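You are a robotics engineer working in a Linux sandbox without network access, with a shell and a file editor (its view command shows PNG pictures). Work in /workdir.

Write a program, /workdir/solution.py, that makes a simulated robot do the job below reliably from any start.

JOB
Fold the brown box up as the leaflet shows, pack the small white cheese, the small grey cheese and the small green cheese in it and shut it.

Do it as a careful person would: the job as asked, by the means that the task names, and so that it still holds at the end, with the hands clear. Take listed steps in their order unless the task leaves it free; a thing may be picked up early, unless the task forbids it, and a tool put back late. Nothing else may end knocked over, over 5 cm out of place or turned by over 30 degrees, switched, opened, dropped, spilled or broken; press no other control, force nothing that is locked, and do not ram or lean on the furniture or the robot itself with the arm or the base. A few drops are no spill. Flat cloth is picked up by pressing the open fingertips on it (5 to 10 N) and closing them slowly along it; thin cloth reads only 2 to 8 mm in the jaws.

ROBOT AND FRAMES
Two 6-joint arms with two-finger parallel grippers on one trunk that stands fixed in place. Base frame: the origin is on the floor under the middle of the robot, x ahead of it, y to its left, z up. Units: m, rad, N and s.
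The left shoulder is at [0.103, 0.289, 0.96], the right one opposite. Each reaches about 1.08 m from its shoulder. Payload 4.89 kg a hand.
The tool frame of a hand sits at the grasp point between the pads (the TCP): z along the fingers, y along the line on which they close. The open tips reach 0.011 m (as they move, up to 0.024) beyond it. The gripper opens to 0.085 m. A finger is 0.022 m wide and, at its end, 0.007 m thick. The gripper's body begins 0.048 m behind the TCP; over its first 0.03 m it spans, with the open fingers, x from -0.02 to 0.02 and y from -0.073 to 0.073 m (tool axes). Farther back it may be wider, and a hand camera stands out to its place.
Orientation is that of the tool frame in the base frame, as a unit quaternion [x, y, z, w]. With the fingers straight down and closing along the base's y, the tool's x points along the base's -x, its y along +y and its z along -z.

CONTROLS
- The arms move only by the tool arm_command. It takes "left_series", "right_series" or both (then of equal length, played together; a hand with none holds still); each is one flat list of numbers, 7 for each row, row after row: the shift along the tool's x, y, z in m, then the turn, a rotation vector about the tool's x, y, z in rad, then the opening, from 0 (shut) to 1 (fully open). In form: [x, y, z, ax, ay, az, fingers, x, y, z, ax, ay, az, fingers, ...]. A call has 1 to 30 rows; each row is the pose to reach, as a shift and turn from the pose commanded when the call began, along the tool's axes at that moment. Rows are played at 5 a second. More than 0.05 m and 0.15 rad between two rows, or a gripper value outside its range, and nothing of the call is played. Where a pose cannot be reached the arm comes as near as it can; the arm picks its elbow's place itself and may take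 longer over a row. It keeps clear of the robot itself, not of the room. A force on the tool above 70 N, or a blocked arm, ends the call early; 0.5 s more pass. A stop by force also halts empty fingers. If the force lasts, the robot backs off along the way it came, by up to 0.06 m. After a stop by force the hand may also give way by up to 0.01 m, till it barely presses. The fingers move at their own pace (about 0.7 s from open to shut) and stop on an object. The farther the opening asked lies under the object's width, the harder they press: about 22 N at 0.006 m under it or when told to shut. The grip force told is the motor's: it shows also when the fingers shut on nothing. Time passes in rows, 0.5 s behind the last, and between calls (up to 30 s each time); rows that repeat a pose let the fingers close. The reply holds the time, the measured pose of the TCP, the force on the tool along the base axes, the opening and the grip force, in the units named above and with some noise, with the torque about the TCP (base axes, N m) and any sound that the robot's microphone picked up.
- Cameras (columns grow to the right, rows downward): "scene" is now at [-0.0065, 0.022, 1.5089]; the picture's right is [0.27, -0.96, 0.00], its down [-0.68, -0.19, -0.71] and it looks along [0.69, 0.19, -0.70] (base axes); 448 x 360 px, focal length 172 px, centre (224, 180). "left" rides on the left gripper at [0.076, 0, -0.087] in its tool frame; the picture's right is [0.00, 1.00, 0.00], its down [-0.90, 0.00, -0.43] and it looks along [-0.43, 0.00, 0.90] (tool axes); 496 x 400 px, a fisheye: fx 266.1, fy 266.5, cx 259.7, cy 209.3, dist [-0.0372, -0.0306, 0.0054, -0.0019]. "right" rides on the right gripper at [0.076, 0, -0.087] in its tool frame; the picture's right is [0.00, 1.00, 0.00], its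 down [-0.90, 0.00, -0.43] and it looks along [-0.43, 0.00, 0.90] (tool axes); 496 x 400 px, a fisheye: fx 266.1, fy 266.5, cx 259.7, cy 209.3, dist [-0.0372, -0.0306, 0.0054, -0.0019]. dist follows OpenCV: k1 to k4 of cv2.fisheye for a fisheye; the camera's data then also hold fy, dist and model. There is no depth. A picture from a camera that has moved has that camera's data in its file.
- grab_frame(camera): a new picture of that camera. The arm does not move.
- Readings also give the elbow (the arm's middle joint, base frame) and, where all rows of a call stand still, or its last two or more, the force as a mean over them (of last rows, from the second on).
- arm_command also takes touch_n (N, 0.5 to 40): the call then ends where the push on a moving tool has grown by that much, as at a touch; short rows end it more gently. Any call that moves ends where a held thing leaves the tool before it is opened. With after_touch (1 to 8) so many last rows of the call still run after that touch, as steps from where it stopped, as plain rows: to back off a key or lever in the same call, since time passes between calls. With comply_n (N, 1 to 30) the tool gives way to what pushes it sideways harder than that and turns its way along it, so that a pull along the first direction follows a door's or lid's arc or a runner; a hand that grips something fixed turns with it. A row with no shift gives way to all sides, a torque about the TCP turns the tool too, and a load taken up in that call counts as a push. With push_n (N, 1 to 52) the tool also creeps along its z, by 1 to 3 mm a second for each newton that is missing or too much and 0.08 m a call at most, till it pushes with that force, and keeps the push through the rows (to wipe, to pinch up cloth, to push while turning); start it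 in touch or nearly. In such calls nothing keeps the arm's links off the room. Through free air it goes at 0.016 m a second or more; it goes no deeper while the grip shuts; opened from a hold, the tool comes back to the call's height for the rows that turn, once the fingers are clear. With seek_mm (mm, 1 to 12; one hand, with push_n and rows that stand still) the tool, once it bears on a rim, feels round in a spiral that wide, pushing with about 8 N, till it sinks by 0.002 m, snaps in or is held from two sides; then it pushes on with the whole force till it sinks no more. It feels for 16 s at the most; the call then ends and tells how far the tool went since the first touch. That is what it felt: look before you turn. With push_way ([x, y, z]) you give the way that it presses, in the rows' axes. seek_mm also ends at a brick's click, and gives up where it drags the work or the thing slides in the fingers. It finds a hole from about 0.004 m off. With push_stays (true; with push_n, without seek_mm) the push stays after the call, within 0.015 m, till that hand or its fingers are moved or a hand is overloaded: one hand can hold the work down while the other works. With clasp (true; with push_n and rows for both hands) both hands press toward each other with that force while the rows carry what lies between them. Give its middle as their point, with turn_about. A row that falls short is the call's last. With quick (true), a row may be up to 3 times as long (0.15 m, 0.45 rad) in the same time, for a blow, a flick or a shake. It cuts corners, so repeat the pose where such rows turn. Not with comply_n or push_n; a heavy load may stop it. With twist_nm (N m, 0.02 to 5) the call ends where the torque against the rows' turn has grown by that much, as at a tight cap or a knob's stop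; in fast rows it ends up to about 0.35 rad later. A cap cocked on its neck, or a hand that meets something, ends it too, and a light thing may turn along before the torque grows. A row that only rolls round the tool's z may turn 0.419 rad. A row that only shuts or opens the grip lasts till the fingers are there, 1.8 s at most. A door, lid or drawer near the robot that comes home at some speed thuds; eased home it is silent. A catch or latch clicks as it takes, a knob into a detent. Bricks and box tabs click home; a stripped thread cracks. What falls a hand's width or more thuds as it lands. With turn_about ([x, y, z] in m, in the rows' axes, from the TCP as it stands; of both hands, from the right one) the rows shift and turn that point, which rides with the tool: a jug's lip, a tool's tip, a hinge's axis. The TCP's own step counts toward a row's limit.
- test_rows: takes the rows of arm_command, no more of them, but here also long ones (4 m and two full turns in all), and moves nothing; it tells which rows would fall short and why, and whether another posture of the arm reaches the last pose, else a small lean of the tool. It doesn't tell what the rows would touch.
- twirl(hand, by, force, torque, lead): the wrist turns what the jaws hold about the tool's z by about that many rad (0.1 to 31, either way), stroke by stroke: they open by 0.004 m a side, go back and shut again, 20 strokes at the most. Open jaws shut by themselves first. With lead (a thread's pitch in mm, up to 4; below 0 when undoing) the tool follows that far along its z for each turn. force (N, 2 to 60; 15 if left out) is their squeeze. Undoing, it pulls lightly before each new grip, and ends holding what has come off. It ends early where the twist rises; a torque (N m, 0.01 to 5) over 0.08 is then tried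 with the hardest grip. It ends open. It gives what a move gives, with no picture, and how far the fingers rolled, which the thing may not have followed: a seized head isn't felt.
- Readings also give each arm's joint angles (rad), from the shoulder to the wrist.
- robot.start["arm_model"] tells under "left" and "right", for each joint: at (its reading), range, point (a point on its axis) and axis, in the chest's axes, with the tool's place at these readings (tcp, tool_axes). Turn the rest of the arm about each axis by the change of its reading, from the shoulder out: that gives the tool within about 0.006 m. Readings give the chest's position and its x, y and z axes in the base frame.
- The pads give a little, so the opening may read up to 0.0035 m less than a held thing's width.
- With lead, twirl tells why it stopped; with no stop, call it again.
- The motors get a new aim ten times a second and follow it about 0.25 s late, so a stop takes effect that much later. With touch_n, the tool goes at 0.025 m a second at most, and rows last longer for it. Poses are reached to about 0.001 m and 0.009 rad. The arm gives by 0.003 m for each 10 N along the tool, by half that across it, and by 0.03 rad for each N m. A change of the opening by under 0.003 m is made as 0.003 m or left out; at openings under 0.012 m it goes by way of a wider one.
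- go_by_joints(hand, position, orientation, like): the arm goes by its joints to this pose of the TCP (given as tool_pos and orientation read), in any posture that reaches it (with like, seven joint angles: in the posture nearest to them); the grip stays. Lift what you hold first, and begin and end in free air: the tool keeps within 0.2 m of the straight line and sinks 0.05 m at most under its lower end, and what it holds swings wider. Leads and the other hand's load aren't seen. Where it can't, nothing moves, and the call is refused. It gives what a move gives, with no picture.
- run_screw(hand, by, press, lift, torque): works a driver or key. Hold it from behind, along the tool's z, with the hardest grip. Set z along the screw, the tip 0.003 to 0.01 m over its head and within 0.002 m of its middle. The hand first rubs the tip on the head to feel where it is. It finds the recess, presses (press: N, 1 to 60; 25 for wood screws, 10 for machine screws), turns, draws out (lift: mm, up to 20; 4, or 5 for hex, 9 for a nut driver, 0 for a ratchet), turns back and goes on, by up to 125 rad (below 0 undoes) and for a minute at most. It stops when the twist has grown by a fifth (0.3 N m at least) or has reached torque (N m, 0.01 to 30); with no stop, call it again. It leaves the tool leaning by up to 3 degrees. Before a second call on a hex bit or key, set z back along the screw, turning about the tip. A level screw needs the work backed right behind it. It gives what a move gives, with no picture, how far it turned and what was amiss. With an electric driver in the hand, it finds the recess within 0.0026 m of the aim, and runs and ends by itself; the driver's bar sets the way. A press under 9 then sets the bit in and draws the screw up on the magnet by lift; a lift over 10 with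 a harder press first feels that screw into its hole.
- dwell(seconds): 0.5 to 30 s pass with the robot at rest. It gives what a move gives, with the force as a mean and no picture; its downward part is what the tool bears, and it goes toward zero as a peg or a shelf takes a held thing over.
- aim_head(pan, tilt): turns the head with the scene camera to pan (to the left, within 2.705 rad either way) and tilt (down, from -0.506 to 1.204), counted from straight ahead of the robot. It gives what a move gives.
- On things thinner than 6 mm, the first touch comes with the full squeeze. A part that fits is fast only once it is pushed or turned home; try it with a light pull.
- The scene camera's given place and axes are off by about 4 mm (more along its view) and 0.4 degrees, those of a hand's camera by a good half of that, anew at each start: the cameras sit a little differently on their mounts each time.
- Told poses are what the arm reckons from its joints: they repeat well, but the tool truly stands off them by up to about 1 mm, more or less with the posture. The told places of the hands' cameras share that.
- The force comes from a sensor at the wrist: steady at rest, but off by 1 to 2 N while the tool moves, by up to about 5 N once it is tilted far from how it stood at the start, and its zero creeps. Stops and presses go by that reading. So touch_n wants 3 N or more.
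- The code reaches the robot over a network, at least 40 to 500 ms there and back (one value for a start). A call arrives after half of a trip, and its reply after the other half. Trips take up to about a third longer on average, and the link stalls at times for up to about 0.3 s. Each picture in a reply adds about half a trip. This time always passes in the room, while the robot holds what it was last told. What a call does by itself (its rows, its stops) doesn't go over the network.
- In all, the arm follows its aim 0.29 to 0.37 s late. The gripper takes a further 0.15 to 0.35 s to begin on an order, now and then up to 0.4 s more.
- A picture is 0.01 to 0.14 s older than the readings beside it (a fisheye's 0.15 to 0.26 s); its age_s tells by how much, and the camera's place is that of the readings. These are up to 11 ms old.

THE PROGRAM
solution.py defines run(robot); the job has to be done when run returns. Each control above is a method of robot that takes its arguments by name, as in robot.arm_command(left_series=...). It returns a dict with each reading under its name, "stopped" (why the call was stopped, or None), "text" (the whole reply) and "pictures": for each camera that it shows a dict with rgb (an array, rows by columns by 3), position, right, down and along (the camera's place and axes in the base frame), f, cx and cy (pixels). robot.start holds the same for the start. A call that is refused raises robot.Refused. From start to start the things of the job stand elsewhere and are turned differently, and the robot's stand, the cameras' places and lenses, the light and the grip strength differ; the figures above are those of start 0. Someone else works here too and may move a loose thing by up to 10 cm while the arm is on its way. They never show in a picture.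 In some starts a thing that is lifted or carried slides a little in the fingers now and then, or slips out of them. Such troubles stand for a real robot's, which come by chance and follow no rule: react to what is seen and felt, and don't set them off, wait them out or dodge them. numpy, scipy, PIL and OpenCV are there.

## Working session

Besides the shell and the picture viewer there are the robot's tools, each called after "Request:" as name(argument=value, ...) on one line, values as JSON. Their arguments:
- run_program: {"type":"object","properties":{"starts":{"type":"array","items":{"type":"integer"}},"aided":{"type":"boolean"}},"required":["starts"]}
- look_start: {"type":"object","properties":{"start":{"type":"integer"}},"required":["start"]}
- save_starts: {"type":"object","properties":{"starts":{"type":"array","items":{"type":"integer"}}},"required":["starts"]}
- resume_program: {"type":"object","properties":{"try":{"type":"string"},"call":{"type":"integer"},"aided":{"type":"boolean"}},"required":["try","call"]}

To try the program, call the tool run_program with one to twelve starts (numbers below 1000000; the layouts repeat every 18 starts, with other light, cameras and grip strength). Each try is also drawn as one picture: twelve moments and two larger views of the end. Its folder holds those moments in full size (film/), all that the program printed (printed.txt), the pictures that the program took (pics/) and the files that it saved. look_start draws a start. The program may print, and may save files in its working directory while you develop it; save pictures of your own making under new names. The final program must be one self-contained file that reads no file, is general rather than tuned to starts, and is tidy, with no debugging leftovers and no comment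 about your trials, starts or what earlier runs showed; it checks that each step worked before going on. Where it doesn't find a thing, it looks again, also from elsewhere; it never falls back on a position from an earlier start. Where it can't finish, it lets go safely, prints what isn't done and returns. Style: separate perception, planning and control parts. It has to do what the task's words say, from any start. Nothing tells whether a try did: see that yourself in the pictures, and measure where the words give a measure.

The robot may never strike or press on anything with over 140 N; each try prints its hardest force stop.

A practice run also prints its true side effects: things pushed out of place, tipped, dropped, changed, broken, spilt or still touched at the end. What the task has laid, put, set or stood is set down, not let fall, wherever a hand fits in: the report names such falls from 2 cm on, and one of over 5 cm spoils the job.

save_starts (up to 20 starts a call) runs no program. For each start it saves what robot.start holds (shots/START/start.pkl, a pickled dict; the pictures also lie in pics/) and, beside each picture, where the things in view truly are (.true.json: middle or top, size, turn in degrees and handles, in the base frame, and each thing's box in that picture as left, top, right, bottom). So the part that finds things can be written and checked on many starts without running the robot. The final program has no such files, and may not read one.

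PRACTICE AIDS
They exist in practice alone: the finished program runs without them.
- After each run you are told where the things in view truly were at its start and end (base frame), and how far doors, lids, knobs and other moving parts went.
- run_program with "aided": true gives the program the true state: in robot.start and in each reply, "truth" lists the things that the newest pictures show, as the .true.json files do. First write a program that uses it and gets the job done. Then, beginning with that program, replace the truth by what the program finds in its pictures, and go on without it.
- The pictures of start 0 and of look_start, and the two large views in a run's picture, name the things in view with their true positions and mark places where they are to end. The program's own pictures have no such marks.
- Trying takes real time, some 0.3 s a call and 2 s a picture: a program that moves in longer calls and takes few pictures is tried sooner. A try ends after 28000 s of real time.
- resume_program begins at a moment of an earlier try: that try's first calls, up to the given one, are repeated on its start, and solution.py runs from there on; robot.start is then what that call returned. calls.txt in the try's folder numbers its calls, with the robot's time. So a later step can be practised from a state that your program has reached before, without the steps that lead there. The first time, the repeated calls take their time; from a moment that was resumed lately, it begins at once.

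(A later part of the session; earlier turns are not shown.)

Request:
run_program(starts=[36,37,38,39,40,41,42,43,44,45])

```text
start 36: the program ran to its end; ended at 604 s after 300 calls; force stops 0; side effects: none; picture: runs/044_start36/film.png
truly, at the start (base frame, m): brown box middle [0.849, 0.042, 0.741], turned 164.0 degrees; small white cheese middle [0.683, 0.216, 0.749], turned -79.0 degrees; brown box inside top [0.848, 0.04, 0.743], turned 164.0 degrees; small grey cheese middle [0.802, 0.312, 0.749], turned 140.0 degrees; small green cheese middle [0.935, 0.286, 0.749], turned -61.0 degrees; brown box right lid wing middle [0.693, -0.132, 0.741], turned to 0.0 degrees (shut 90.0, open 0.0); brown box right back ear middle [0.713, -0.029, 0.741], turned to 0.0 degrees (shut 90.0, open 0.0); brown box right front ear middle [0.772, 0.176, 0.741], turned to -0.0 degrees (shut 90.0, open 0.0); brown box lid middle [0.791, -0.157, 0.741], turned to 0.0 degrees (shut 90.0, open 0.0); brown box lid flap middle [0.764, -0.25, 0.741], turned to 0.0 degrees (shut 90.0, open 0.0); brown box back wall middle [0.819, -0.06, 0.741], turned to -0.0 degrees (shut 90.0, open 0.0); brown box right side middle [0.742, 0.073, 0.741], turned to 0.0 degrees (shut 90.0, open 0.0); brown box inner wall middle [0.894, 0.197, 0.741], turned to 0.0 degrees (shut 90.0, open 0.0)
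truly, at the end (base frame, m): brown box middle [0.739, -0.095, 0.741], turned 179.0 degrees; brown box wall top middle [0.74, -0.016, 0.791], turned to 87.7 degrees (shut 90.0, open 0.0); brown box lid flap middle [0.74, -0.024, 0.772], turned to 87.5 degrees (shut 90.0, open 0.0); brown box front wall middle [0.74, -0.013, 0.766], turned to 89.4 degrees (shut 90.0, open 0.0); brown box inner wall middle [0.74, -0.02, 0.767], turned to 91.4 degrees (shut 90.0, open 0.0); brown box right front ear middle [0.682, -0.015, 0.766], turned to 89.6 degrees (shut 90.0, open 0.0); brown box lid middle [0.738, -0.102, 0.791], turned to 92.0 degrees (shut 90.0, open 0.0); brown box back wall middle [0.737, -0.177, 0.766], turned to 87.3 degrees (shut 90.0, open 0.0); brown box right lid wing middle [0.656, -0.097, 0.773], turned to 87.9 degrees (shut 90.0, open 0.0); brown box right side middle [0.652, -0.093, 0.766], turned to 89.2 degrees (shut 90.0, open 0.0); brown box left side middle [0.825, -0.096, 0.766], turned to 89.2 degrees (shut 90.0, open 0.0)
truly, parts that move: brown box right lid wing turns from 90 (shut) to 0 (open) degrees: 0 at the start, 0 to 154.8 on the way, 87.9 at the end; brown box right back ear turns from 90 (shut) to 0 (open) degrees: 0 at the start, -35.9 to 168.6 on the way, 89.4 at the end; brown box right front ear turns from 90 (shut) to 0 (open) degrees: -0 at the start, -35.9 to 147.6 on the way, 89.6 at the end; brown box lid turns from 90 (shut) to 0 (open) degrees: 0 at the start, -0.4 to 92 on the way, 92 at the end; brown box lid flap turns from 90 (shut) to 0 (open) degrees: 0 at the start, 0 to 101.7 on the way, 87.5 at the end; brown box back wall turns from 90 (shut) to 0 (open) degrees: -0 at the start, -1.2 to 90.5 on the way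, 87.3 at the end; brown box right side turns from 90 (shut) to 0 (open) degrees: 0 at the start, 0 to 148.8 on the way, 89.2 at the end; brown box inner wall turns from 90 (shut) to 0 (open) degrees: 0 at the start, 0 to 128.1 on the way, 91.4 at the end
Setback: the cheese slipped out of the jaws.
The box is folded, packed and shut.

start 37: the program ran to its end; ended at 562 s after 266 calls; force stops 0; side effects: none; picture: runs/044_start37/film.png
truly, at the start (base frame, m): brown box middle [0.817, -0.061, 0.741], turned -175.0 degrees; small white cheese middle [0.675, 0.325, 0.749], turned 68.0 degrees; brown box inside top [0.818, -0.063, 0.743], turned -175.0 degrees; small grey cheese middle [0.921, 0.363, 0.749], turned 90.0 degrees; small green cheese middle [0.927, 0.251, 0.749], turned 88.0 degrees; brown box right back ear middle [0.716, -0.176, 0.741], turned to 0.0 degrees (shut 90.0, open 0.0); brown box right side middle [0.707, -0.071, 0.741], turned to 0.0 degrees (shut 90.0, open 0.0); brown box right lid wing middle [0.735, -0.279, 0.741], turned to 0.0 degrees (shut 90.0, open 0.0); brown box back wall middle [0.827, -0.167, 0.741], turned to -0.0 degrees (shut 90.0, open 0.0); brown box right front ear middle [0.697, 0.036, 0.741], turned to -0.0 degrees (shut 90.0, open 0.0); brown box lid middle [0.835, -0.268, 0.741], turned to 0.0 degrees (shut 90.0, open 0.0); brown box lid flap middle [0.844, -0.364, 0.741], turned to 0.0 degrees (shut 90.0, open 0.0); brown box front wall middle [0.808, 0.045, 0.741], turned to -0.0 degrees (shut 90.0, open 0.0); brown box wall top middle [0.806, 0.073, 0.741], turned to -0.0 degrees (shut 90.0, open 0.0); brown box left back ear middle [0.937, -0.157, 0.741], turned to 0.0 degrees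 (shut 90.0, open 0.0); brown box left lid wing middle [0.936, -0.262, 0.741], turned to 0.0 degrees (shut 90.0, open 0.0)
truly, at the end (base frame, m): brown box middle [0.741, -0.097, 0.741], turned -180.0 degrees; brown box inside top [0.741, -0.098, 0.743], turned -180.0 degrees; brown box wall top middle [0.74, -0.018, 0.791], turned to 89.0 degrees (shut 90.0, open 0.0); brown box lid flap middle [0.74, -0.026, 0.769], turned to 86.5 degrees (shut 90.0, open 0.0); brown box front wall middle [0.74, -0.015, 0.766], turned to 89.4 degrees (shut 90.0, open 0.0); brown box inner wall middle [0.74, -0.022, 0.766], turned to 90.3 degrees (shut 90.0, open 0.0); brown box right front ear middle [0.683, -0.018, 0.766], turned to 89.6 degrees (shut 90.0, open 0.0); brown box lid middle [0.741, -0.104, 0.79], turned to 93.0 degrees (shut 90.0, open 0.0); brown box back wall middle [0.741, -0.179, 0.766], turned to 87.4 degrees (shut 90.0, open 0.0); brown box right lid wing middle [0.658, -0.101, 0.771], turned to 88.0 degrees (shut 90.0, open 0.0); brown box right side middle [0.654, -0.097, 0.766], turned to 89.4 degrees (shut 90.0, open 0.0); brown box left lid wing middle [0.823, -0.1, 0.771], turned to 87.9 degrees (shut 90.0, open 0.0); brown box left side middle [0.827, -0.096, 0.766], turned to 89.4 degrees (shut 90.0, open 0.0)
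truly, parts that move: brown box right back ear turns from 90 (shut) to 0 (open) degrees: 0 at the start, -37.1 to 169.6 on the way, 89.4 at the end; brown box right side turns from 90 (shut) to 0 (open) degrees: 0 at the start, 0 to 149.1 on the way, 89.4 at the end; brown box right lid wing turns from 90 (shut) to 0 (open) degrees: 0 at the start, 0 to 153.1 on the way, 88 at the end; brown box back wall turns from 90 (shut) to 0 (open) degrees: -0 at the start, -1.2 to 90.6 on the way, 87.4 at the end; brown box right front ear turns from 90 (shut) to 0 (open) degrees: -0 at the start, -37.1 to 149.3 on the way, 89.6 at the end; brown box lid turns from 90 (shut) to 0 (open) degrees: 0 at the start, -0.4 to 93 on the way, 93 at the end; brown box lid flap turns from 90 (shut) to 0 (open) degrees: 0 at the start, 0 to 98.7 on the way, 86.5 at the end; brown box front wall turns from 90 (shut) to 0 (open) degrees: -0 at the start, -0.2 to 90.5 on the way, 89.4 at the end
Setback: the jaws missed the green cheese.
The box is folded, packed and shut.

start 38: the program ran to its end; ended at 577 s after 279 calls; force stops 0; side effects: none; picture: runs/044_start38/film.png
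truly, at the start (base frame, m): brown box middle [0.837, -0.155, 0.741], turned -162.0 degrees; small white cheese middle [0.724, 0.049, 0.749], turned 84.0 degrees; brown box inside top [0.837, -0.157, 0.743], turned -162.0 degrees; small grey cheese middle [0.865, 0.132, 0.749], turned -65.0 degrees; small green cheese middle [0.829, 0.232, 0.749], turned -26.0 degrees; brown box right back ear middle [0.765, -0.291, 0.741], turned to 0.0 degrees (shut 90.0, open 0.0); brown box right side middle [0.731, -0.19, 0.741], turned to 0.0 degrees (shut 90.0, open 0.0); brown box right lid wing middle [0.808, -0.387, 0.741], turned to 0.0 degrees (shut 90.0, open 0.0); brown box inner wall middle [0.786, -0.002, 0.741], turned to 0.0 degrees (shut 90.0, open 0.0); brown box wall top middle [0.795, -0.028, 0.741], turned to -0.0 degrees (shut 90.0, open 0.0); brown box right front ear middle [0.698, -0.088, 0.741], turned to -0.0 degrees (shut 90.0, open 0.0); brown box back wall middle [0.87, -0.256, 0.741], turned to -0.0 degrees (shut 90.0, open 0.0); brown box front wall middle [0.803, -0.054, 0.741], turned to -0.0 degrees (shut 90.0, open 0.0)
truly, at the end (base frame, m): brown box middle [0.74, -0.094, 0.741], turned 180.0 degrees; brown box inside top [0.74, -0.096, 0.743], turned 180.0 degrees; brown box wall top middle [0.74, -0.016, 0.791], turned to 89.0 degrees (shut 90.0, open 0.0); brown box front wall middle [0.74, -0.012, 0.766], turned to 89.4 degrees (shut 90.0, open 0.0); brown box inner wall middle [0.74, -0.019, 0.766], turned to 90.2 degrees (shut 90.0, open 0.0); brown box lid flap middle [0.74, -0.024, 0.767], turned to 85.8 degrees (shut 90.0, open 0.0); brown box right front ear middle [0.683, -0.016, 0.766], turned to 89.6 degrees (shut 90.0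, open 0.0); brown box lid middle [0.74, -0.101, 0.789], turned to 93.8 degrees (shut 90.0, open 0.0); brown box back wall middle [0.74, -0.177, 0.766], turned to 87.5 degrees (shut 90.0, open 0.0); brown box right back ear middle [0.681, -0.173, 0.766], turned to 89.4 degrees (shut 90.0, open 0.0); brown box right lid wing middle [0.658, -0.098, 0.77], turned to 89.4 degrees (shut 90.0, open 0.0); brown box right side middle [0.653, -0.094, 0.766], turned to 89.5 degrees (shut 90.0, open 0.0); brown box left side middle [0.827, -0.094, 0.766], turned to 89.5 degrees (shut 90.0, open 0.0); box leaflet middle [1.122, -0.176, 0.873], turned -85.0 degrees
truly, parts that move: brown box right back ear turns from 90 (shut) to 0 (open) degrees: 0 at the start, -45.1 to 163.3 on the way, 89.4 at the end; brown box right side turns from 90 (shut) to 0 (open) degrees: 0 at the start, 0 to 151.1 on the way, 89.5 at the end; brown box right lid wing turns from 90 (shut) to 0 (open) degrees: 0 at the start, 0 to 155.3 on the way, 89.4 at the end; brown box inner wall turns from 90 (shut) to 0 (open) degrees: 0 at the start, 0 to 127.8 on the way, 90.2 at the end; brown box wall top turns from 90 (shut) to 0 (open) degrees: -0 at the start, -0 to 93 on the way, 89 at the end; brown box right front ear turns from 90 (shut) to 0 (open) degrees: -0 at the start, -45.1 to 149 on the way, 89.6 at the end; brown box back wall turns from 90 (shut) to 0 (open) degrees: -0 at the start, -1.3 to 90.6 on the way, 87.5 at the end; brown box front wall turns from 90 (shut) to 0 (open) degrees: -0 at the start, -0.1 to 90.6 on the way, 89.4 at the end
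The box is folded, packed and shut.

start 39: the program ran to its end; ended at 676 s after 307 calls; force stops 0; side effects: none; picture: runs/044_start39/film.png
truly, at the start (base frame, m): brown box middle [0.73, 0.013, 0.741], turned -164.0 degrees; small white cheese middle [0.652, 0.215, 0.749], turned 48.0 degrees; brown box inside top [0.73, 0.011, 0.743], turned -164.0 degrees; small grey cheese middle [0.952, 0.074, 0.749], turned 24.0 degrees; small green cheese middle [0.915, 0.205, 0.749], turned -173.0 degrees; brown box right back ear middle [0.653, -0.12, 0.741], turned to 0.0 degrees (shut 90.0, open 0.0); brown box right side middle [0.623, -0.018, 0.741], turned to 0.0 degrees (shut 90.0, open 0.0); brown box right lid wing middle [0.692, -0.217, 0.741], turned to 0.0 degrees (shut 90.0, open 0.0); brown box back wall middle [0.76, -0.089, 0.741], turned to -0.0 degrees (shut 90.0, open 0.0); brown box right front ear middle [0.593, 0.085, 0.741], turned to -0.0 degrees (shut 90.0, open 0.0); brown box lid middle [0.788, -0.186, 0.741], turned to 0.0 degrees (shut 90.0, open 0.0); brown box front wall middle [0.7, 0.115, 0.741], turned to -0.0 degrees (shut 90.0, open 0.0); brown box lid flap middle [0.815, -0.279, 0.741], turned to 0.0 degrees (shut 90.0, open 0.0); brown box wall top middle [0.692, 0.142, 0.741], turned to -0.0 degrees (shut 90.0, open 0.0); brown box inner wall middle [0.685, 0.168, 0.741], turned to 0.0 degrees (shut 90.0, open 0.0); brown box left back ear middle [0.866, -0.057, 0.741], turned to 0.0 degrees (shut 90.0, open 0.0)
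truly, at the end (base frame, m): brown box middle [0.737, -0.094, 0.741], turned 180.0 degrees; brown box wall top middle [0.737, -0.015, 0.791], turned to 88.5 degrees (shut 90.0, open 0.0); brown box lid flap middle [0.737, -0.024, 0.771], turned to 87.2 degrees (shut 90.0, open 0.0); brown box front wall middle [0.738, -0.012, 0.766], turned to 89.4 degrees (shut 90.0, open 0.0); brown box inner wall middle [0.737, -0.019, 0.767], turned to 90.6 degrees (shut 90.0, open 0.0); brown box right front ear middle [0.68, -0.015, 0.766], turned to 89.6 degrees (shut 90.0, open 0.0); brown box lid middle [0.737, -0.101, 0.791], turned to 92.4 degrees (shut 90.0, open 0.0); brown box back wall middle [0.737, -0.177, 0.766], turned to 87.4 degrees (shut 90.0, open 0.0); brown box right back ear middle [0.677, -0.172, 0.766], turned to 89.4 degrees (shut 90.0, open 0.0); brown box right lid wing middle [0.654, -0.097, 0.772], turned to 87.7 degrees (shut 90.0, open 0.0); brown box right side middle [0.65, -0.093, 0.766], turned to 89.2 degrees (shut 90.0, open 0.0); brown box left side middle [0.824, -0.094, 0.766], turned to 89.3 degrees (shut 90.0, open 0.0)
truly, parts that move: brown box right back ear turns from 90 (shut) to 0 (open) degrees: 0 at the start, -27.9 to 163.3 on the way, 89.4 at the end; brown box right side turns from 90 (shut) to 0 (open) degrees: 0 at the start, 0 to 146.8 on the way, 89.2 at the end; brown box right lid wing turns from 90 (shut) to 0 (open) degrees: 0 at the start, 0 to 148.7 on the way, 87.7 at the end; brown box back wall turns from 90 (shut) to 0 (open) degrees: -0 at the start, -1.3 to 90.6 on the way, 87.4 at the end; brown box right front ear turns from 90 (shut) to 0 (open) degrees: -0 at the start, -27.9 to 148.8 on the way, 89.6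 at the end; brown box lid turns from 90 (shut) to 0 (open) degrees: 0 at the start, -0.4 to 92.4 on the way, 92.4 at the end; brown box front wall turns from 90 (shut) to 0 (open) degrees: -0 at the start, -0.2 to 90.5 on the way, 89.4 at the end; brown box lid flap turns from 90 (shut) to 0 (open) degrees: 0 at the start, -0.1 to 103.3 on the way, 87.2 at the end
Setback: the jaws missed the green cheese.
The box is folded, packed and shut.

start 40: the program ran to its end; ended at 598 s after 271 calls; force stops 0; side effects: none; picture: runs/044_start40/film.png
truly, at the start (base frame, m): brown box middle [0.752, -0.058, 0.741], turned -158.0 degrees; small white cheese middle [0.761, 0.202, 0.749], turned -169.0 degrees; brown box inside top [0.753, -0.06, 0.743], turned -158.0 degrees; small grey cheese middle [0.884, 0.177, 0.749], turned 57.0 degrees; small green cheese middle [0.76, 0.314, 0.749], turned -148.0 degrees; brown box right back ear middle [0.69, -0.199, 0.741], turned to 0.0 degrees (shut 90.0, open 0.0); brown box right side middle [0.649, -0.101, 0.741], turned to 0.0 degrees (shut 90.0, open 0.0); brown box right lid wing middle [0.739, -0.291, 0.741], turned to 0.0 degrees (shut 90.0, open 0.0); brown box back wall middle [0.793, -0.157, 0.741], turned to -0.0 degrees (shut 90.0, open 0.0); brown box lid middle [0.831, -0.25, 0.741], turned to 0.0 degrees (shut 90.0, open 0.0); brown box right front ear middle [0.608, -0.001, 0.741], turned to -0.0 degrees (shut 90.0, open 0.0); brown box lid flap middle [0.868, -0.339, 0.741], turned to 0.0 degrees (shut 90.0, open 0.0); brown box front wall middle [0.711, 0.04, 0.741], turned to -0.0 degrees (shut 90.0, open 0.0); brown box wall top middle [0.701, 0.066, 0.741], turned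 to -0.0 degrees (shut 90.0, open 0.0); brown box left back ear middle [0.895, -0.114, 0.741], turned to 0.0 degrees (shut 90.0, open 0.0); brown box left lid wing middle [0.925, -0.214, 0.741], turned to 0.0 degrees (shut 90.0, open 0.0)
truly, at the end (base frame, m): brown box middle [0.738, -0.091, 0.741], turned 180.0 degrees; brown box wall top middle [0.738, -0.012, 0.791], turned to 88.6 degrees (shut 90.0, open 0.0); brown box lid flap middle [0.738, -0.021, 0.77], turned to 86.8 degrees (shut 90.0, open 0.0); brown box front wall middle [0.738, -0.009, 0.766], turned to 89.4 degrees (shut 90.0, open 0.0); brown box inner wall middle [0.738, -0.016, 0.767], turned to 90.6 degrees (shut 90.0, open 0.0); brown box right front ear middle [0.681, -0.012, 0.766], turned to 89.6 degrees (shut 90.0, open 0.0); brown box lid middle [0.738, -0.098, 0.79], turned to 92.7 degrees (shut 90.0, open 0.0); brown box back wall middle [0.738, -0.174, 0.766], turned to 87.4 degrees (shut 90.0, open 0.0); brown box right lid wing middle [0.655, -0.095, 0.771], turned to 87.8 degrees (shut 90.0, open 0.0); brown box right side middle [0.651, -0.091, 0.766], turned to 89.3 degrees (shut 90.0, open 0.0); brown box left lid wing middle [0.821, -0.095, 0.771], turned to 87.8 degrees (shut 90.0, open 0.0); brown box left side middle [0.825, -0.091, 0.766], turned to 89.4 degrees (shut 90.0, open 0.0); box leaflet middle [1.088, -0.043, 0.873], turned -84.0 degrees
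truly, parts that move: brown box right back ear turns from 90 (shut) to 0 (open) degrees: 0 at the start, -27.9 to 166.3 on the way, 89.4 at the end; brown box right side turns from 90 (shut) to 0 (open) degrees: 0 at the start, 0 to 146.7 on the way, 89.3 at the end; brown box right lid wing turns from 90 (shut) to 0 (open) degrees: 0 at the start, 0 to 148.4 on the way, 87.8 at the end; brown box back wall turns from 90 (shut) to 0 (open) degrees: -0 at the start, -1.3 to 90.6 on the way, 87.4 at the end; brown box lid turns from 90 (shut) to 0 (open) degrees: 0 at the start, -0.4 to 92.7 on the way, 92.7 at the end; brown box right front ear turns from 90 (shut) to 0 (open) degrees: -0 at the start, -27.9 to 147.2 on the way, 89.6 at the end; brown box lid flap turns from 90 (shut) to 0 (open) degrees: 0 at the start, 0 to 101 on the way, 86.8 at the end; brown box front wall turns from 90 (shut) to 0 (open) degrees: -0 at the start, -0.1 to 90.6 on the way, 89.4 at the end
The box is folded, packed and shut.

start 41: the program ran to its end; ended at 492 s after 245 calls; force stops 0; side effects: none; picture: runs/044_start41/film.png
truly, at the start (base frame, m): brown box middle [0.78, -0.139, 0.741], turned -172.0 degrees; small white cheese middle [1.054, 0.163, 0.749], turned 167.0 degrees; brown box inside top [0.781, -0.14, 0.743], turned -172.0 degrees; small grey cheese middle [0.736, 0.109, 0.749], turned -17.0 degrees; small green cheese middle [0.943, 0.004, 0.749], turned 6.0 degrees; brown box right back ear middle [0.686, -0.259, 0.741], turned to 0.0 degrees (shut 90.0, open 0.0); brown box right side middle [0.67, -0.155, 0.741], turned to 0.0 degrees (shut 90.0, open 0.0); brown box right lid wing middle [0.711, -0.362, 0.741], turned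 to 0.0 degrees (shut 90.0, open 0.0); brown box right front ear middle [0.655, -0.049, 0.741], turned to -0.0 degrees (shut 90.0, open 0.0); brown box back wall middle [0.796, -0.244, 0.741], turned to -0.0 degrees (shut 90.0, open 0.0); brown box lid middle [0.81, -0.344, 0.741], turned to 0.0 degrees (shut 90.0, open 0.0); brown box front wall middle [0.765, -0.034, 0.741], turned to -0.0 degrees (shut 90.0, open 0.0); brown box wall top middle [0.761, -0.006, 0.741], turned to -0.0 degrees (shut 90.0, open 0.0); brown box inner wall middle [0.757, 0.021, 0.741], turned to 0.0 degrees (shut 90.0, open 0.0); brown box lid flap middle [0.824, -0.439, 0.741], turned to 0.0 degrees (shut 90.0, open 0.0)
truly, at the end (base frame, m): brown box middle [0.734, -0.091, 0.742], turned 179.0 degrees; small white cheese middle [0.955, 0.269, 0.749], turned 172.0 degrees; brown box inside top [0.734, -0.092, 0.743], turned 179.0 degrees; small grey cheese middle [0.733, 0.17, 0.749], turned -12.0 degrees; small green cheese middle [0.943, 0.169, 0.749], turned 15.0 degrees; brown box wall top middle [0.735, -0.012, 0.79], turned to 91.4 degrees (shut 90.0, open 0.0); brown box front wall middle [0.735, -0.009, 0.766], turned to 89.4 degrees (shut 90.0, open 0.0); brown box inner wall middle [0.735, -0.016, 0.766], turned to 87.8 degrees (shut 90.0, open 0.0); brown box right front ear middle [0.678, -0.011, 0.766], turned to 89.6 degrees (shut 90.0, open 0.0); brown box right lid wing middle [0.649, -0.3, 0.76], turned to 91.4 degrees (shut 90.0, open 0.0); brown box lid middle [0.731, -0.298, 0.741], turned to 0.1 degrees (shut 90.0, open 0.0); brown box left lid wing middle [0.814, -0.302, 0.76], turned to 87.3 degrees (shut 90.0, open 0.0); brown box right back ear middle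 [0.674, -0.166, 0.766], turned to 93.8 degrees (shut 90.0, open 0.0); brown box right side middle [0.647, -0.089, 0.766], turned to 89.4 degrees (shut 90.0, open 0.0); brown box back wall middle [0.732, -0.197, 0.742], turned to -0.1 degrees (shut 90.0, open 0.0); brown box lid flap middle [0.729, -0.394, 0.742], turned to 0.3 degrees (shut 90.0, open 0.0)
truly, parts that move: brown box right back ear turns from 90 (shut) to 0 (open) degrees: 0 at the start, -30.1 to 162.6 on the way, 93.8 at the end; brown box right side turns from 90 (shut) to 0 (open) degrees: 0 at the start, 0 to 147.4 on the way, 89.4 at the end; brown box right lid wing turns from 90 (shut) to 0 (open) degrees: 0 at the start, 0 to 154.7 on the way, 91.4 at the end; brown box right front ear turns from 90 (shut) to 0 (open) degrees: -0 at the start, -30.2 to 148.5 on the way, 89.6 at the end; brown box back wall turns from 90 (shut) to 0 (open) degrees: -0 at the start, -1.3 to 0.3 on the way, -0.1 at the end; brown box lid turns from 90 (shut) to 0 (open) degrees: 0 at the start, -0.4 to 0.2 on the way, 0.1 at the end; brown box front wall turns from 90 (shut) to 0 (open) degrees: -0 at the start, -0.2 to 90.5 on the way, 89.4 at the end; brown box wall top turns from 90 (shut) to 0 (open) degrees: -0 at the start, -0 to 92.9 on the way, 91.4 at the end
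Stopped: the near wing does not stay folded. Not done: crease the wings and the flap; raise the back wall; pack the cheeses; shut the box

start 42: the program ran to its end; ended at 526 s after 274 calls; force stops 0; side effects: none; picture: runs/044_start42/film.png
truly, at the start (base frame, m): brown box middle [0.756, -0.168, 0.741], turned -177.0 degrees; small white cheese middle [0.747, 0.215, 0.749], turned -67.0 degrees; brown box inside top [0.757, -0.169, 0.743], turned -177.0 degrees; small grey cheese middle [0.832, 0.158, 0.749], turned 162.0 degrees; small green cheese middle [1.048, 0.081, 0.749], turned 65.0 degrees; brown box right back ear middle [0.651, -0.279, 0.741], turned to 0.0 degrees (shut 90.0, open 0.0); brown box right side middle [0.645, -0.174, 0.741], turned to 0.0 degrees (shut 90.0, open 0.0); brown box back wall middle [0.762, -0.274, 0.741], turned to -0.0 degrees (shut 90.0, open 0.0); brown box right lid wing middle [0.667, -0.383, 0.741], turned to 0.0 degrees (shut 90.0, open 0.0); brown box lid middle [0.767, -0.375, 0.741], turned to 0.0 degrees (shut 90.0, open 0.0); brown box right front ear middle [0.64, -0.066, 0.741], turned to -0.0 degrees (shut 90.0, open 0.0); brown box left back ear middle [0.873, -0.267, 0.741], turned to 0.0 degrees (shut 90.0, open 0.0); brown box lid flap middle [0.773, -0.471, 0.741], turned to 0.0 degrees (shut 90.0, open 0.0); brown box front wall middle [0.751, -0.062, 0.741], turned to -0.0 degrees (shut 90.0, open 0.0); brown box left lid wing middle [0.868, -0.372, 0.741], turned to 0.0 degrees (shut 90.0, open 0.0); brown box left side middle [0.867, -0.162, 0.741], turned to 0.0 degrees (shut 90.0, open 0.0)
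truly, at the end (base frame, m): brown box middle [0.738, -0.097, 0.741], turned 180.0 degrees; brown box inside top [0.738, -0.099, 0.743], turned 180.0 degrees; brown box wall top middle [0.738, -0.019, 0.791], turned to 87.8 degrees (shut 90.0, open 0.0); brown box front wall middle [0.738, -0.016, 0.766], turned to 89.4 degrees (shut 90.0, open 0.0); brown box lid flap middle [0.738, -0.027, 0.769], turned to 86.0 degrees (shut 90.0, open 0.0); brown box inner wall middle [0.738, -0.023, 0.767], turned to 91.8 degrees (shut 90.0, open 0.0); brown box right front ear middle [0.68, -0.019, 0.766], turned to 89.6 degrees (shut 90.0, open 0.0); brown box lid middle [0.737, -0.105, 0.79], turned to 93.2 degrees (shut 90.0, open 0.0); brown box back wall middle [0.737, -0.18, 0.766], turned to 87.4 degrees (shut 90.0, open 0.0); brown box right lid wing middle [0.655, -0.101, 0.771], turned to 87.8 degrees (shut 90.0, open 0.0); brown box right side middle [0.651, -0.097, 0.766], turned to 89.3 degrees (shut 90.0, open 0.0); brown box left side middle [0.824, -0.098, 0.766], turned to 89.3 degrees (shut 90.0, open 0.0); box leaflet middle [1.033, -0.207, 0.873], turned -93.0 degrees
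truly, parts that move: brown box right back ear turns from 90 (shut) to 0 (open) degrees: 0 at the start, -27.9 to 164.1 on the way, 89.4 at the end; brown box right side turns from 90 (shut) to 0 (open) degrees: 0 at the start, 0 to 146.7 on the way, 89.3 at the end; brown box back wall turns from 90 (shut) to 0 (open) degrees: -0 at the start, -1.2 to 90.6 on the way, 87.4 at the end; brown box right lid wing turns from 90 (shut) to 0 (open) degrees: 0 at the start, 0 to 148.4 on the way, 87.8 at the end; brown box lid turns from 90 (shut) to 0 (open) degrees: 0 at the start, -0.3 to 93.2 on the way, 93.2 at the end; brown box right front ear turns from 90 (shut) to 0 (open) degrees: -0 at the start, -27.9 to 149 on the way, 89.6 at the end; brown box left back ear turns from 90 (shut) to 0 (open) degrees: 0 at the start, -24.8 to 158.8 on the way, 89.4 at the end; brown box lid flap turns from 90 (shut) to 0 (open) degrees: 0 at the start, -0.1 to 96.4 on the way, 86 at the end
The box is folded, packed and shut.

start 43: the program ran to its end; ended at 521 s after 269 calls; force stops 0; side effects: none; picture: runs/044_start43/film.png
truly, at the start (base frame, m): brown box middle [0.837, -0.118, 0.741], turned 162.0 degrees; small white cheese middle [0.701, 0.189, 0.749], turned 138.0 degrees; brown box inside top [0.836, -0.12, 0.743], turned 162.0 degrees; small grey cheese middle [0.86, 0.137, 0.749], turned 77.0 degrees; small green cheese middle [0.828, 0.267, 0.749], turned -87.0 degrees; brown box right lid wing middle [0.676, -0.287, 0.741], turned to 0.0 degrees (shut 90.0, open 0.0); brown box right back ear middle [0.699, -0.185, 0.741], turned to 0.0 degrees (shut 90.0, open 0.0); brown box right side middle [0.731, -0.084, 0.741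], turned to 0.0 degrees (shut 90.0, open 0.0); brown box lid middle [0.773, -0.315, 0.741], turned to 0.0 degrees (shut 90.0, open 0.0); brown box back wall middle [0.804, -0.219, 0.741], turned to -0.0 degrees (shut 90.0, open 0.0); brown box lid flap middle [0.744, -0.407, 0.741], turned to 0.0 degrees (shut 90.0, open 0.0); brown box right front ear middle [0.764, 0.018, 0.741], turned to -0.0 degrees (shut 90.0, open 0.0); brown box left lid wing middle [0.868, -0.349, 0.741], turned to 0.0 degrees (shut 90.0, open 0.0); brown box left back ear middle [0.91, -0.253, 0.741], turned to 0.0 degrees (shut 90.0, open 0.0)
truly, at the end (base frame, m): brown box middle [0.74, -0.094, 0.741], turned 179.0 degrees; brown box wall top middle [0.741, -0.015, 0.791], turned to 88.6 degrees (shut 90.0, open 0.0); brown box lid flap middle [0.741, -0.024, 0.771], turned to 87.2 degrees (shut 90.0, open 0.0); brown box front wall middle [0.741, -0.012, 0.766], turned to 89.4 degrees (shut 90.0, open 0.0); brown box inner wall middle [0.741, -0.019, 0.767], turned to 90.6 degrees (shut 90.0, open 0.0); brown box right front ear middle [0.683, -0.015, 0.766], turned to 89.6 degrees (shut 90.0, open 0.0); brown box lid middle [0.74, -0.101, 0.791], turned to 92.3 degrees (shut 90.0, open 0.0); brown box back wall middle [0.738, -0.177, 0.766], turned to 87.4 degrees (shut 90.0, open 0.0); brown box right back ear middle [0.679, -0.172, 0.766], turned to 89.4 degrees (shut 90.0, open 0.0); brown box right lid wing middle [0.657, -0.097, 0.772], turned to 88.6 degrees (shut 90.0, open 0.0); brown box right side middle [0.653, -0.093, 0.766], turned to 89.4 degrees (shut 90.0, open 0.0); brown box left lid wing middle [0.822, -0.099, 0.772], turned to 87.7 degrees (shut 90.0, open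 0.0); brown box left side middle [0.826, -0.095, 0.766], turned to 89.3 degrees (shut 90.0, open 0.0); box leaflet middle [1.143, -0.267, 0.873], turned -83.0 degrees
truly, parts that move: brown box right lid wing turns from 90 (shut) to 0 (open) degrees: 0 at the start, 0 to 154.3 on the way, 88.6 at the end; brown box right back ear turns from 90 (shut) to 0 (open) degrees: 0 at the start, -46.2 to 167.1 on the way, 89.4 at the end; brown box right side turns from 90 (shut) to 0 (open) degrees: 0 at the start, 0 to 151.4 on the way, 89.4 at the end; brown box lid turns from 90 (shut) to 0 (open) degrees: 0 at the start, -0.4 to 92.3 on the way, 92.3 at the end; brown box back wall turns from 90 (shut) to 0 (open) degrees: -0 at the start, -1.2 to 90.6 on the way, 87.4 at the end; brown box lid flap turns from 90 (shut) to 0 (open) degrees: 0 at the start, 0 to 100 on the way, 87.2 at the end; brown box right front ear turns from 90 (shut) to 0 (open) degrees: -0 at the start, -46.2 to 149.3 on the way, 89.6 at the end; brown box left lid wing turns from 90 (shut) to 0 (open) degrees: 0 at the start, 0 to 149.1 on the way, 87.7 at the end
The box is folded, packed and shut.

start 44: the program ran to its end; ended at 605 s after 333 calls; force stops 0; side effects: none; picture: runs/044_start44/film.png
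truly, at the start (base frame, m): brown box middle [0.849, -0.238, 0.741], turned 13.0 degrees; small white cheese middle [0.877, 0.202, 0.749], turned -86.0 degrees; brown box inside top [0.849, -0.236, 0.743], turned 13.0 degrees; small grey cheese middle [0.998, 0.025, 0.749], turned 175.0 degrees; small green cheese middle [0.991, 0.115, 0.749], turned -33.0 degrees; brown box left front ear middle [0.766, -0.368, 0.741], turned to -0.0 degrees (shut 90.0, open 0.0); brown box left side middle [0.741, -0.263, 0.741], turned to 0.0 degrees (shut 90.0, open 0.0); brown box left back ear middle [0.717, -0.161, 0.741], turned to 0.0 degrees (shut 90.0, open 0.0); brown box front wall middle [0.874, -0.341, 0.741], turned to -0.0 degrees (shut 90.0, open 0.0); brown box wall top middle [0.88, -0.368, 0.741], turned to -0.0 degrees (shut 90.0, open 0.0); brown box inner wall middle [0.886, -0.395, 0.741], turned to 0.0 degrees (shut 90.0, open 0.0); brown box lid flap middle [0.779, 0.058, 0.741], turned to 0.0 degrees (shut 90.0, open 0.0); brown box back wall middle [0.825, -0.134, 0.741], turned to -0.0 degrees (shut 90.0, open 0.0); brown box left lid wing middle [0.702, -0.056, 0.741], turned to 0.0 degrees (shut 90.0, open 0.0); brown box right front ear middle [0.982, -0.317, 0.741], turned to -0.0 degrees (shut 90.0, open 0.0); brown box right side middle [0.957, -0.212, 0.741], turned to 0.0 degrees (shut 90.0, open 0.0)
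truly, at the end (base frame, m): brown box middle [0.74, 0.036, 0.741], turned 0.0 degrees; brown box wall top middle [0.741, -0.043, 0.791], turned to 89.0 degrees (shut 90.0, open 0.0); brown box lid flap middle [0.74, -0.034, 0.772], turned to 87.5 degrees (shut 90.0, open 0.0); brown box front wall middle [0.741, -0.046, 0.766], turned to 89.4 degrees (shut 90.0, open 0.0); brown box inner wall middle [0.74, -0.039, 0.766], turned to 90.2 degrees (shut 90.0, open 0.0); brown box left front ear middle [0.683, -0.043, 0.766], turned to 89.6 degrees (shut 90.0, open 0.0); brown box lid middle [0.74, 0.043, 0.791], turned to 92.1 degrees (shut 90.0, open 0.0); brown box back wall middle [0.739, 0.119, 0.766], turned to 87.3 degrees (shut 90.0, open 0.0); brown box left lid wing middle [0.658, 0.039, 0.772], turned to 89.6 degrees (shut 90.0, open 0.0); brown box left side middle [0.653, 0.035, 0.766], turned to 89.4 degrees (shut 90.0, open 0.0); brown box right side middle [0.827, 0.037, 0.766], turned to 89.3 degrees (shut 90.0, open 0.0)
truly, parts that move: brown box left front ear turns from 90 (shut) to 0 (open) degrees: -0 at the start, -42.5 to 147.4 on the way, 89.6 at the end; brown box left side turns from 90 (shut) to 0 (open) degrees: 0 at the start, 0 to 150.4 on the way, 89.4 at the end; brown box left back ear turns from 90 (shut) to 0 (open) degrees: 0 at the start, -42.5 to 167.7 on the way, 89.4 at the end; brown box front wall turns from 90 (shut) to 0 (open) degrees: -0 at the start, -0.1 to 90.7 on the way, 89.4 at the end; brown box wall top turns from 90 (shut) to 0 (open) degrees: -0 at the start, -0 to 92.6 on the way, 89 at the end; brown box inner wall turns from 90 (shut) to 0 (open) degrees: 0 at the start, 0 to 123.1 on the way, 90.2 at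 the end; brown box lid flap turns from 90 (shut) to 0 (open) degrees: 0 at the start, 0 to 101.9 on the way, 87.5 at the end; brown box back wall turns from 90 (shut) to 0 (open) degrees: -0 at the start, -1.4 to 90.6 on the way, 87.3 at the end
Setback: the jaws missed the white cheese.
The box is folded, packed and shut.

start 45: the program ran to its end; ended at 568 s after 272 calls; force stops 0; side effects: none; picture: runs/044_start45/film.png
truly, at the start (base frame, m): brown box middle [0.774, -0.073, 0.741], turned 166.0 degrees; small white cheese middle [0.976, 0.031, 0.749], turned -178.0 degrees; brown box inside top [0.773, -0.074, 0.743], turned 166.0 degrees; small grey cheese middle [0.963, 0.202, 0.749], turned 137.0 degrees; small green cheese middle [0.746, 0.209, 0.749], turned 149.0 degrees; brown box right lid wing middle [0.626, -0.253, 0.741], turned to 0.0 degrees (shut 90.0, open 0.0); brown box right back ear middle [0.641, -0.149, 0.741], turned to 0.0 degrees (shut 90.0, open 0.0); brown box lid middle [0.724, -0.274, 0.741], turned to 0.0 degrees (shut 90.0, open 0.0); brown box back wall middle [0.748, -0.176, 0.741], turned to -0.0 degrees (shut 90.0, open 0.0); brown box lid flap middle [0.701, -0.367, 0.741], turned to 0.0 degrees (shut 90.0, open 0.0); brown box right side middle [0.666, -0.046, 0.741], turned to 0.0 degrees (shut 90.0, open 0.0); brown box left lid wing middle [0.821, -0.301, 0.741], turned to 0.0 degrees (shut 90.0, open 0.0); brown box left back ear middle [0.856, -0.202, 0.741], turned to 0.0 degrees (shut 90.0, open 0.0); brown box left side middle [0.882, -0.099, 0.741], turned to 0.0 degrees (shut 90.0, open 0.0); brown box right front ear middle [0.692, 0.058, 0.741], turned to -0.0 degrees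 (shut 90.0, open 0.0); brown box front wall middle [0.799, 0.031, 0.741], turned to -0.0 degrees (shut 90.0, open 0.0)
truly, at the end (base frame, m): brown box middle [0.734, -0.095, 0.741], turned 180.0 degrees; brown box inside top [0.734, -0.096, 0.743], turned 180.0 degrees; brown box wall top middle [0.734, -0.016, 0.791], turned to 87.3 degrees (shut 90.0, open 0.0); brown box lid flap middle [0.734, -0.024, 0.77], turned to 86.8 degrees (shut 90.0, open 0.0); brown box front wall middle [0.734, -0.013, 0.766], turned to 89.4 degrees (shut 90.0, open 0.0); brown box inner wall middle [0.734, -0.02, 0.767], turned to 91.9 degrees (shut 90.0, open 0.0); brown box right front ear middle [0.677, -0.016, 0.766], turned to 89.6 degrees (shut 90.0, open 0.0); brown box lid middle [0.734, -0.102, 0.79], turned to 92.7 degrees (shut 90.0, open 0.0); brown box back wall middle [0.734, -0.177, 0.766], turned to 87.4 degrees (shut 90.0, open 0.0); brown box right lid wing middle [0.651, -0.098, 0.771], turned to 87.7 degrees (shut 90.0, open 0.0); brown box right side middle [0.647, -0.094, 0.766], turned to 89.3 degrees (shut 90.0, open 0.0); brown box left side middle [0.821, -0.095, 0.766], turned to 89.3 degrees (shut 90.0, open 0.0); box leaflet middle [1.102, -0.294, 0.873], turned -71.0 degrees
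truly, parts that move: brown box right lid wing turns from 90 (shut) to 0 (open) degrees: 0 at the start, 0 to 151.2 on the way, 87.7 at the end; brown box right back ear turns from 90 (shut) to 0 (open) degrees: 0 at the start, -27.9 to 163.5 on the way, 89.4 at the end; brown box lid turns from 90 (shut) to 0 (open) degrees: 0 at the start, -0.4 to 92.7 on the way, 92.7 at the end; brown box back wall turns from 90 (shut) to 0 (open) degrees: -0 at the start, -1.3 to 90.6 on the way, 87.4 at the end; brown box lid flap turns from 90 (shut) to 0 (open) degrees: 0 at the start, 0 to 97.5 on the way, 86.8 at the end; brown box right side turns from 90 (shut) to 0 (open) degrees: 0 at the start, 0 to 146.7 on the way, 89.3 at the end; brown box left lid wing turns from 90 (shut) to 0 (open) degrees: 0 at the start, 0 to 150.9 on the way, 87.7 at the end; brown box left back ear turns from 90 (shut) to 0 (open) degrees: 0 at the start, -23.3 to 162.2 on the way, 89.4 at the end
The box is folded, packed and shut.
```

```bash
cd /workdir && ls runs/044_start41 runs/044_start41/pics | tail -50; tail -40 runs/044_start41/calls.txt | cut -c1-150
```

```text
074_left.json
074_left.png
075_right.json
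075_right.png
077_left.json
077_left.png
078_right.json
078_right.png
082_left.json
082_left.png
117_left.json
117_left.png
118_right.json
118_right.png
137_left.json
137_left.png
138_right.json
138_right.png
154_left.json
154_left.png
155_right.json
155_right.png
193_left.json
193_left.png
194_right.json
194_right.png
209_left.json
209_left.png
210_right.json
210_right.png
228_left.json
228_left.png
229_right.json
229_right.png
246_left.json
246_left.png
247_right.json
247_right.png
259_left.json
259_left.png
260_right.json
260_right.png
273_left.json
273_left.png
274_right.json
274_right.png
286_left.json
286_left.png
287_right.json
287_right.png
206 400.1 s arm_command
207 405.4 s arm_command
208 405.6 s grab_frame
209 405.8 s grab_frame
210 409.9 s arm_command
211 411.9 s arm_command
212 413.2 s arm_command
213 415.2 s arm_command
214 417.6 s arm_command
215 421.2 s arm_command
216 425.9 s dwell
217 427.7 s arm_command
218 428.9 s arm_command
219 434.2 s arm_command
220 434.4 s grab_frame
221 434.6 s grab_frame
222 438.7 s arm_command
223 440.7 s arm_command
224 441.9 s arm_command
225 443.9 s arm_command
226 446.4 s arm_command
227 450.0 s arm_command
228 454.7 s dwell
229 456.4 s arm_command
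230 457.6 s arm_command
231 462.9 s arm_command
232 463.1 s grab_frame
233 463.3 s grab_frame
234 467.4 s arm_command
235 469.4 s arm_command
236 470.7 s arm_command
237 472.7 s arm_command
238 475.2 s arm_command
239 478.8 s arm_command
240 483.4 s dwell
241 485.2 s arm_command
242 486.4 s arm_command
243 491.7 s arm_command
244 491.9 s grab_frame
245 492.1 s grab_frame
```

View /workdir/runs/044_start41/film.png

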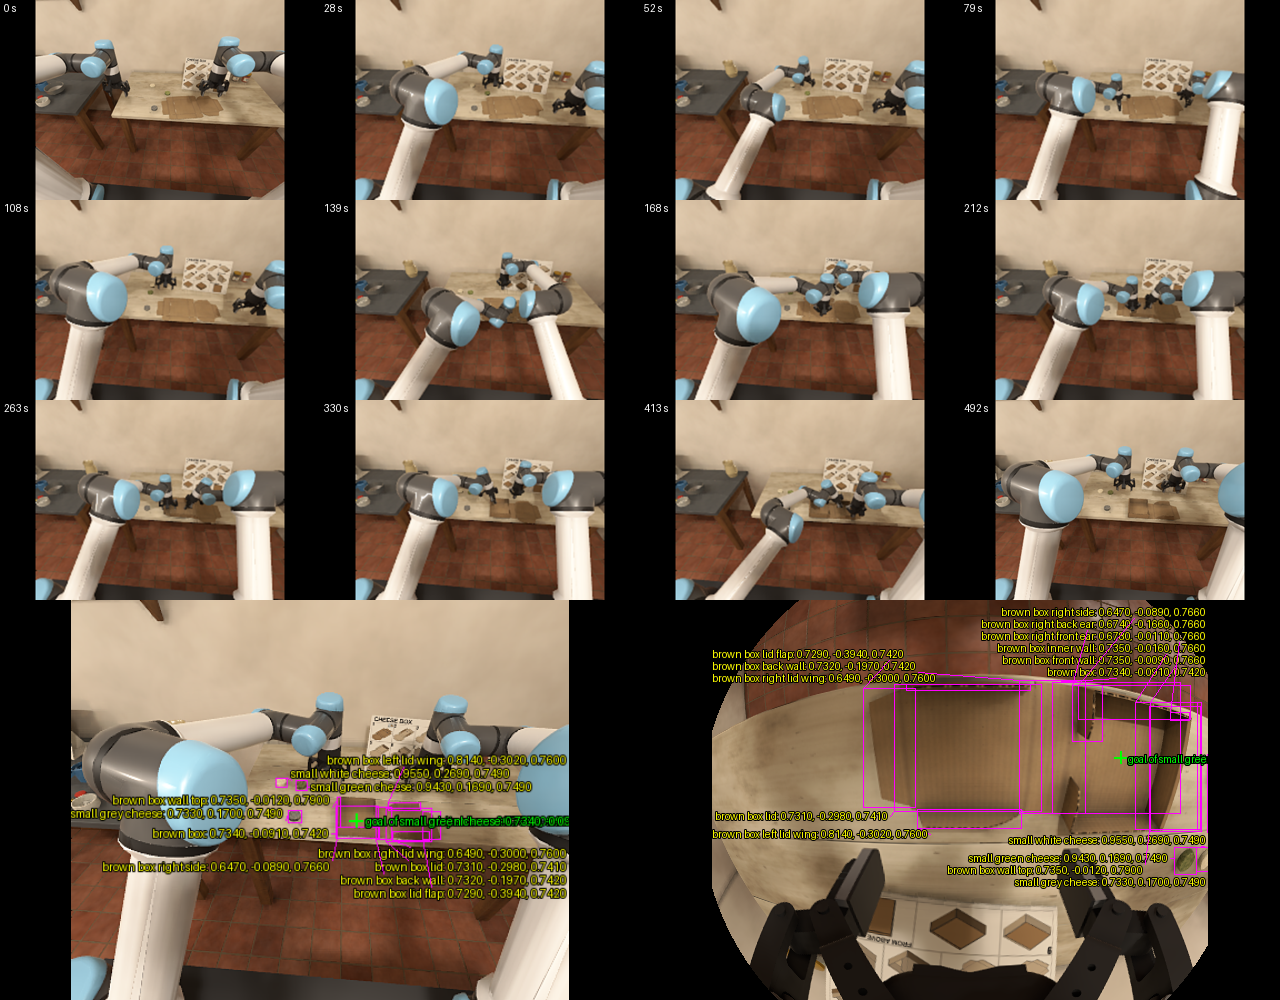

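```bash
cd /workdir && cat tools/lib.py | head -60; ls runs/044_start41/pics | head -20; cat runs/044_start41/pics/287_right.json
```

```text
import glob,pickle,sys
src=''.join(open(f).read() for f in sorted(glob.glob('/workdir/src/*.py')))
exec(compile(src,'src','exec'))
SHORT={'right side':'Rs','left side':'Ls','right front ear':'Rfe','left front ear':'Lfe','right back ear':'Rbe','left back ear':'Lbe','front wall':'fw','wall top':'wt','inner wall':'iw','back wall':'bw','lid':'lid','lid flap':'flap','right lid wing':'Rw','left lid wing':'Lw'}
def angs(t): return ' '.join(f"{v}={t['brown box '+k]['now']:.0f}" for k,v in SHORT.items() if 'brown box '+k in t and abs(t['brown box '+k]['now'])>1.5)
def load(run):
    d=pickle.load(open(glob.glob(f'/workdir/runs/{run}/shots.pkl')[0],'rb'))
    table=Table.__new__(Table); table.__dict__.update(d['table']); groups=[]
    for s in d['shots']:
        s['view']=View(s['hand'],s['picture'],d['mounts'][s['hand']],table)
        if groups and groups[-1][-1]['n']==s['n']-1: groups[-1].append(s)
        else: groups.append([s])
    return groups
000_left.json
000_left.png
000_right.json
000_right.png
000_scene.json
000_scene.png
002_left.json
002_left.png
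003_right.json
003_right.png
005_left.json
005_left.png
007_right.json
007_right.png
010_left.json
010_left.png
011_right.json
011_right.png
014_left.json
014_left.png
{"position": [0.6302, -0.2906, 1.045], "right": [0.0129, 0.9999, -0.0036], "down": [0.8545, -0.0092, 0.5194], "along": [0.5193, -0.0098, -0.8545], "f": 266.1, "cx": 259.7, "cy": 209.3, "fy": 266.5, "dist": [-0.0372, -0.0306, 0.0054, -0.0019], "model": "fisheye", "age_s": 0.214}
```

```bash
cd /workdir && python3 -c "
from PIL import Image
ims=[Image.open(f'runs/044_start41/pics/{n}.png') for n in ('246_left','247_right','286_left','287_right')]
m=Image.new('RGB',(992,800))
for i,im in enumerate(ims): m.paste(im,(i%2*496,i//2*400))
m.save('view/a.png')"
```

```text
(no output)
```

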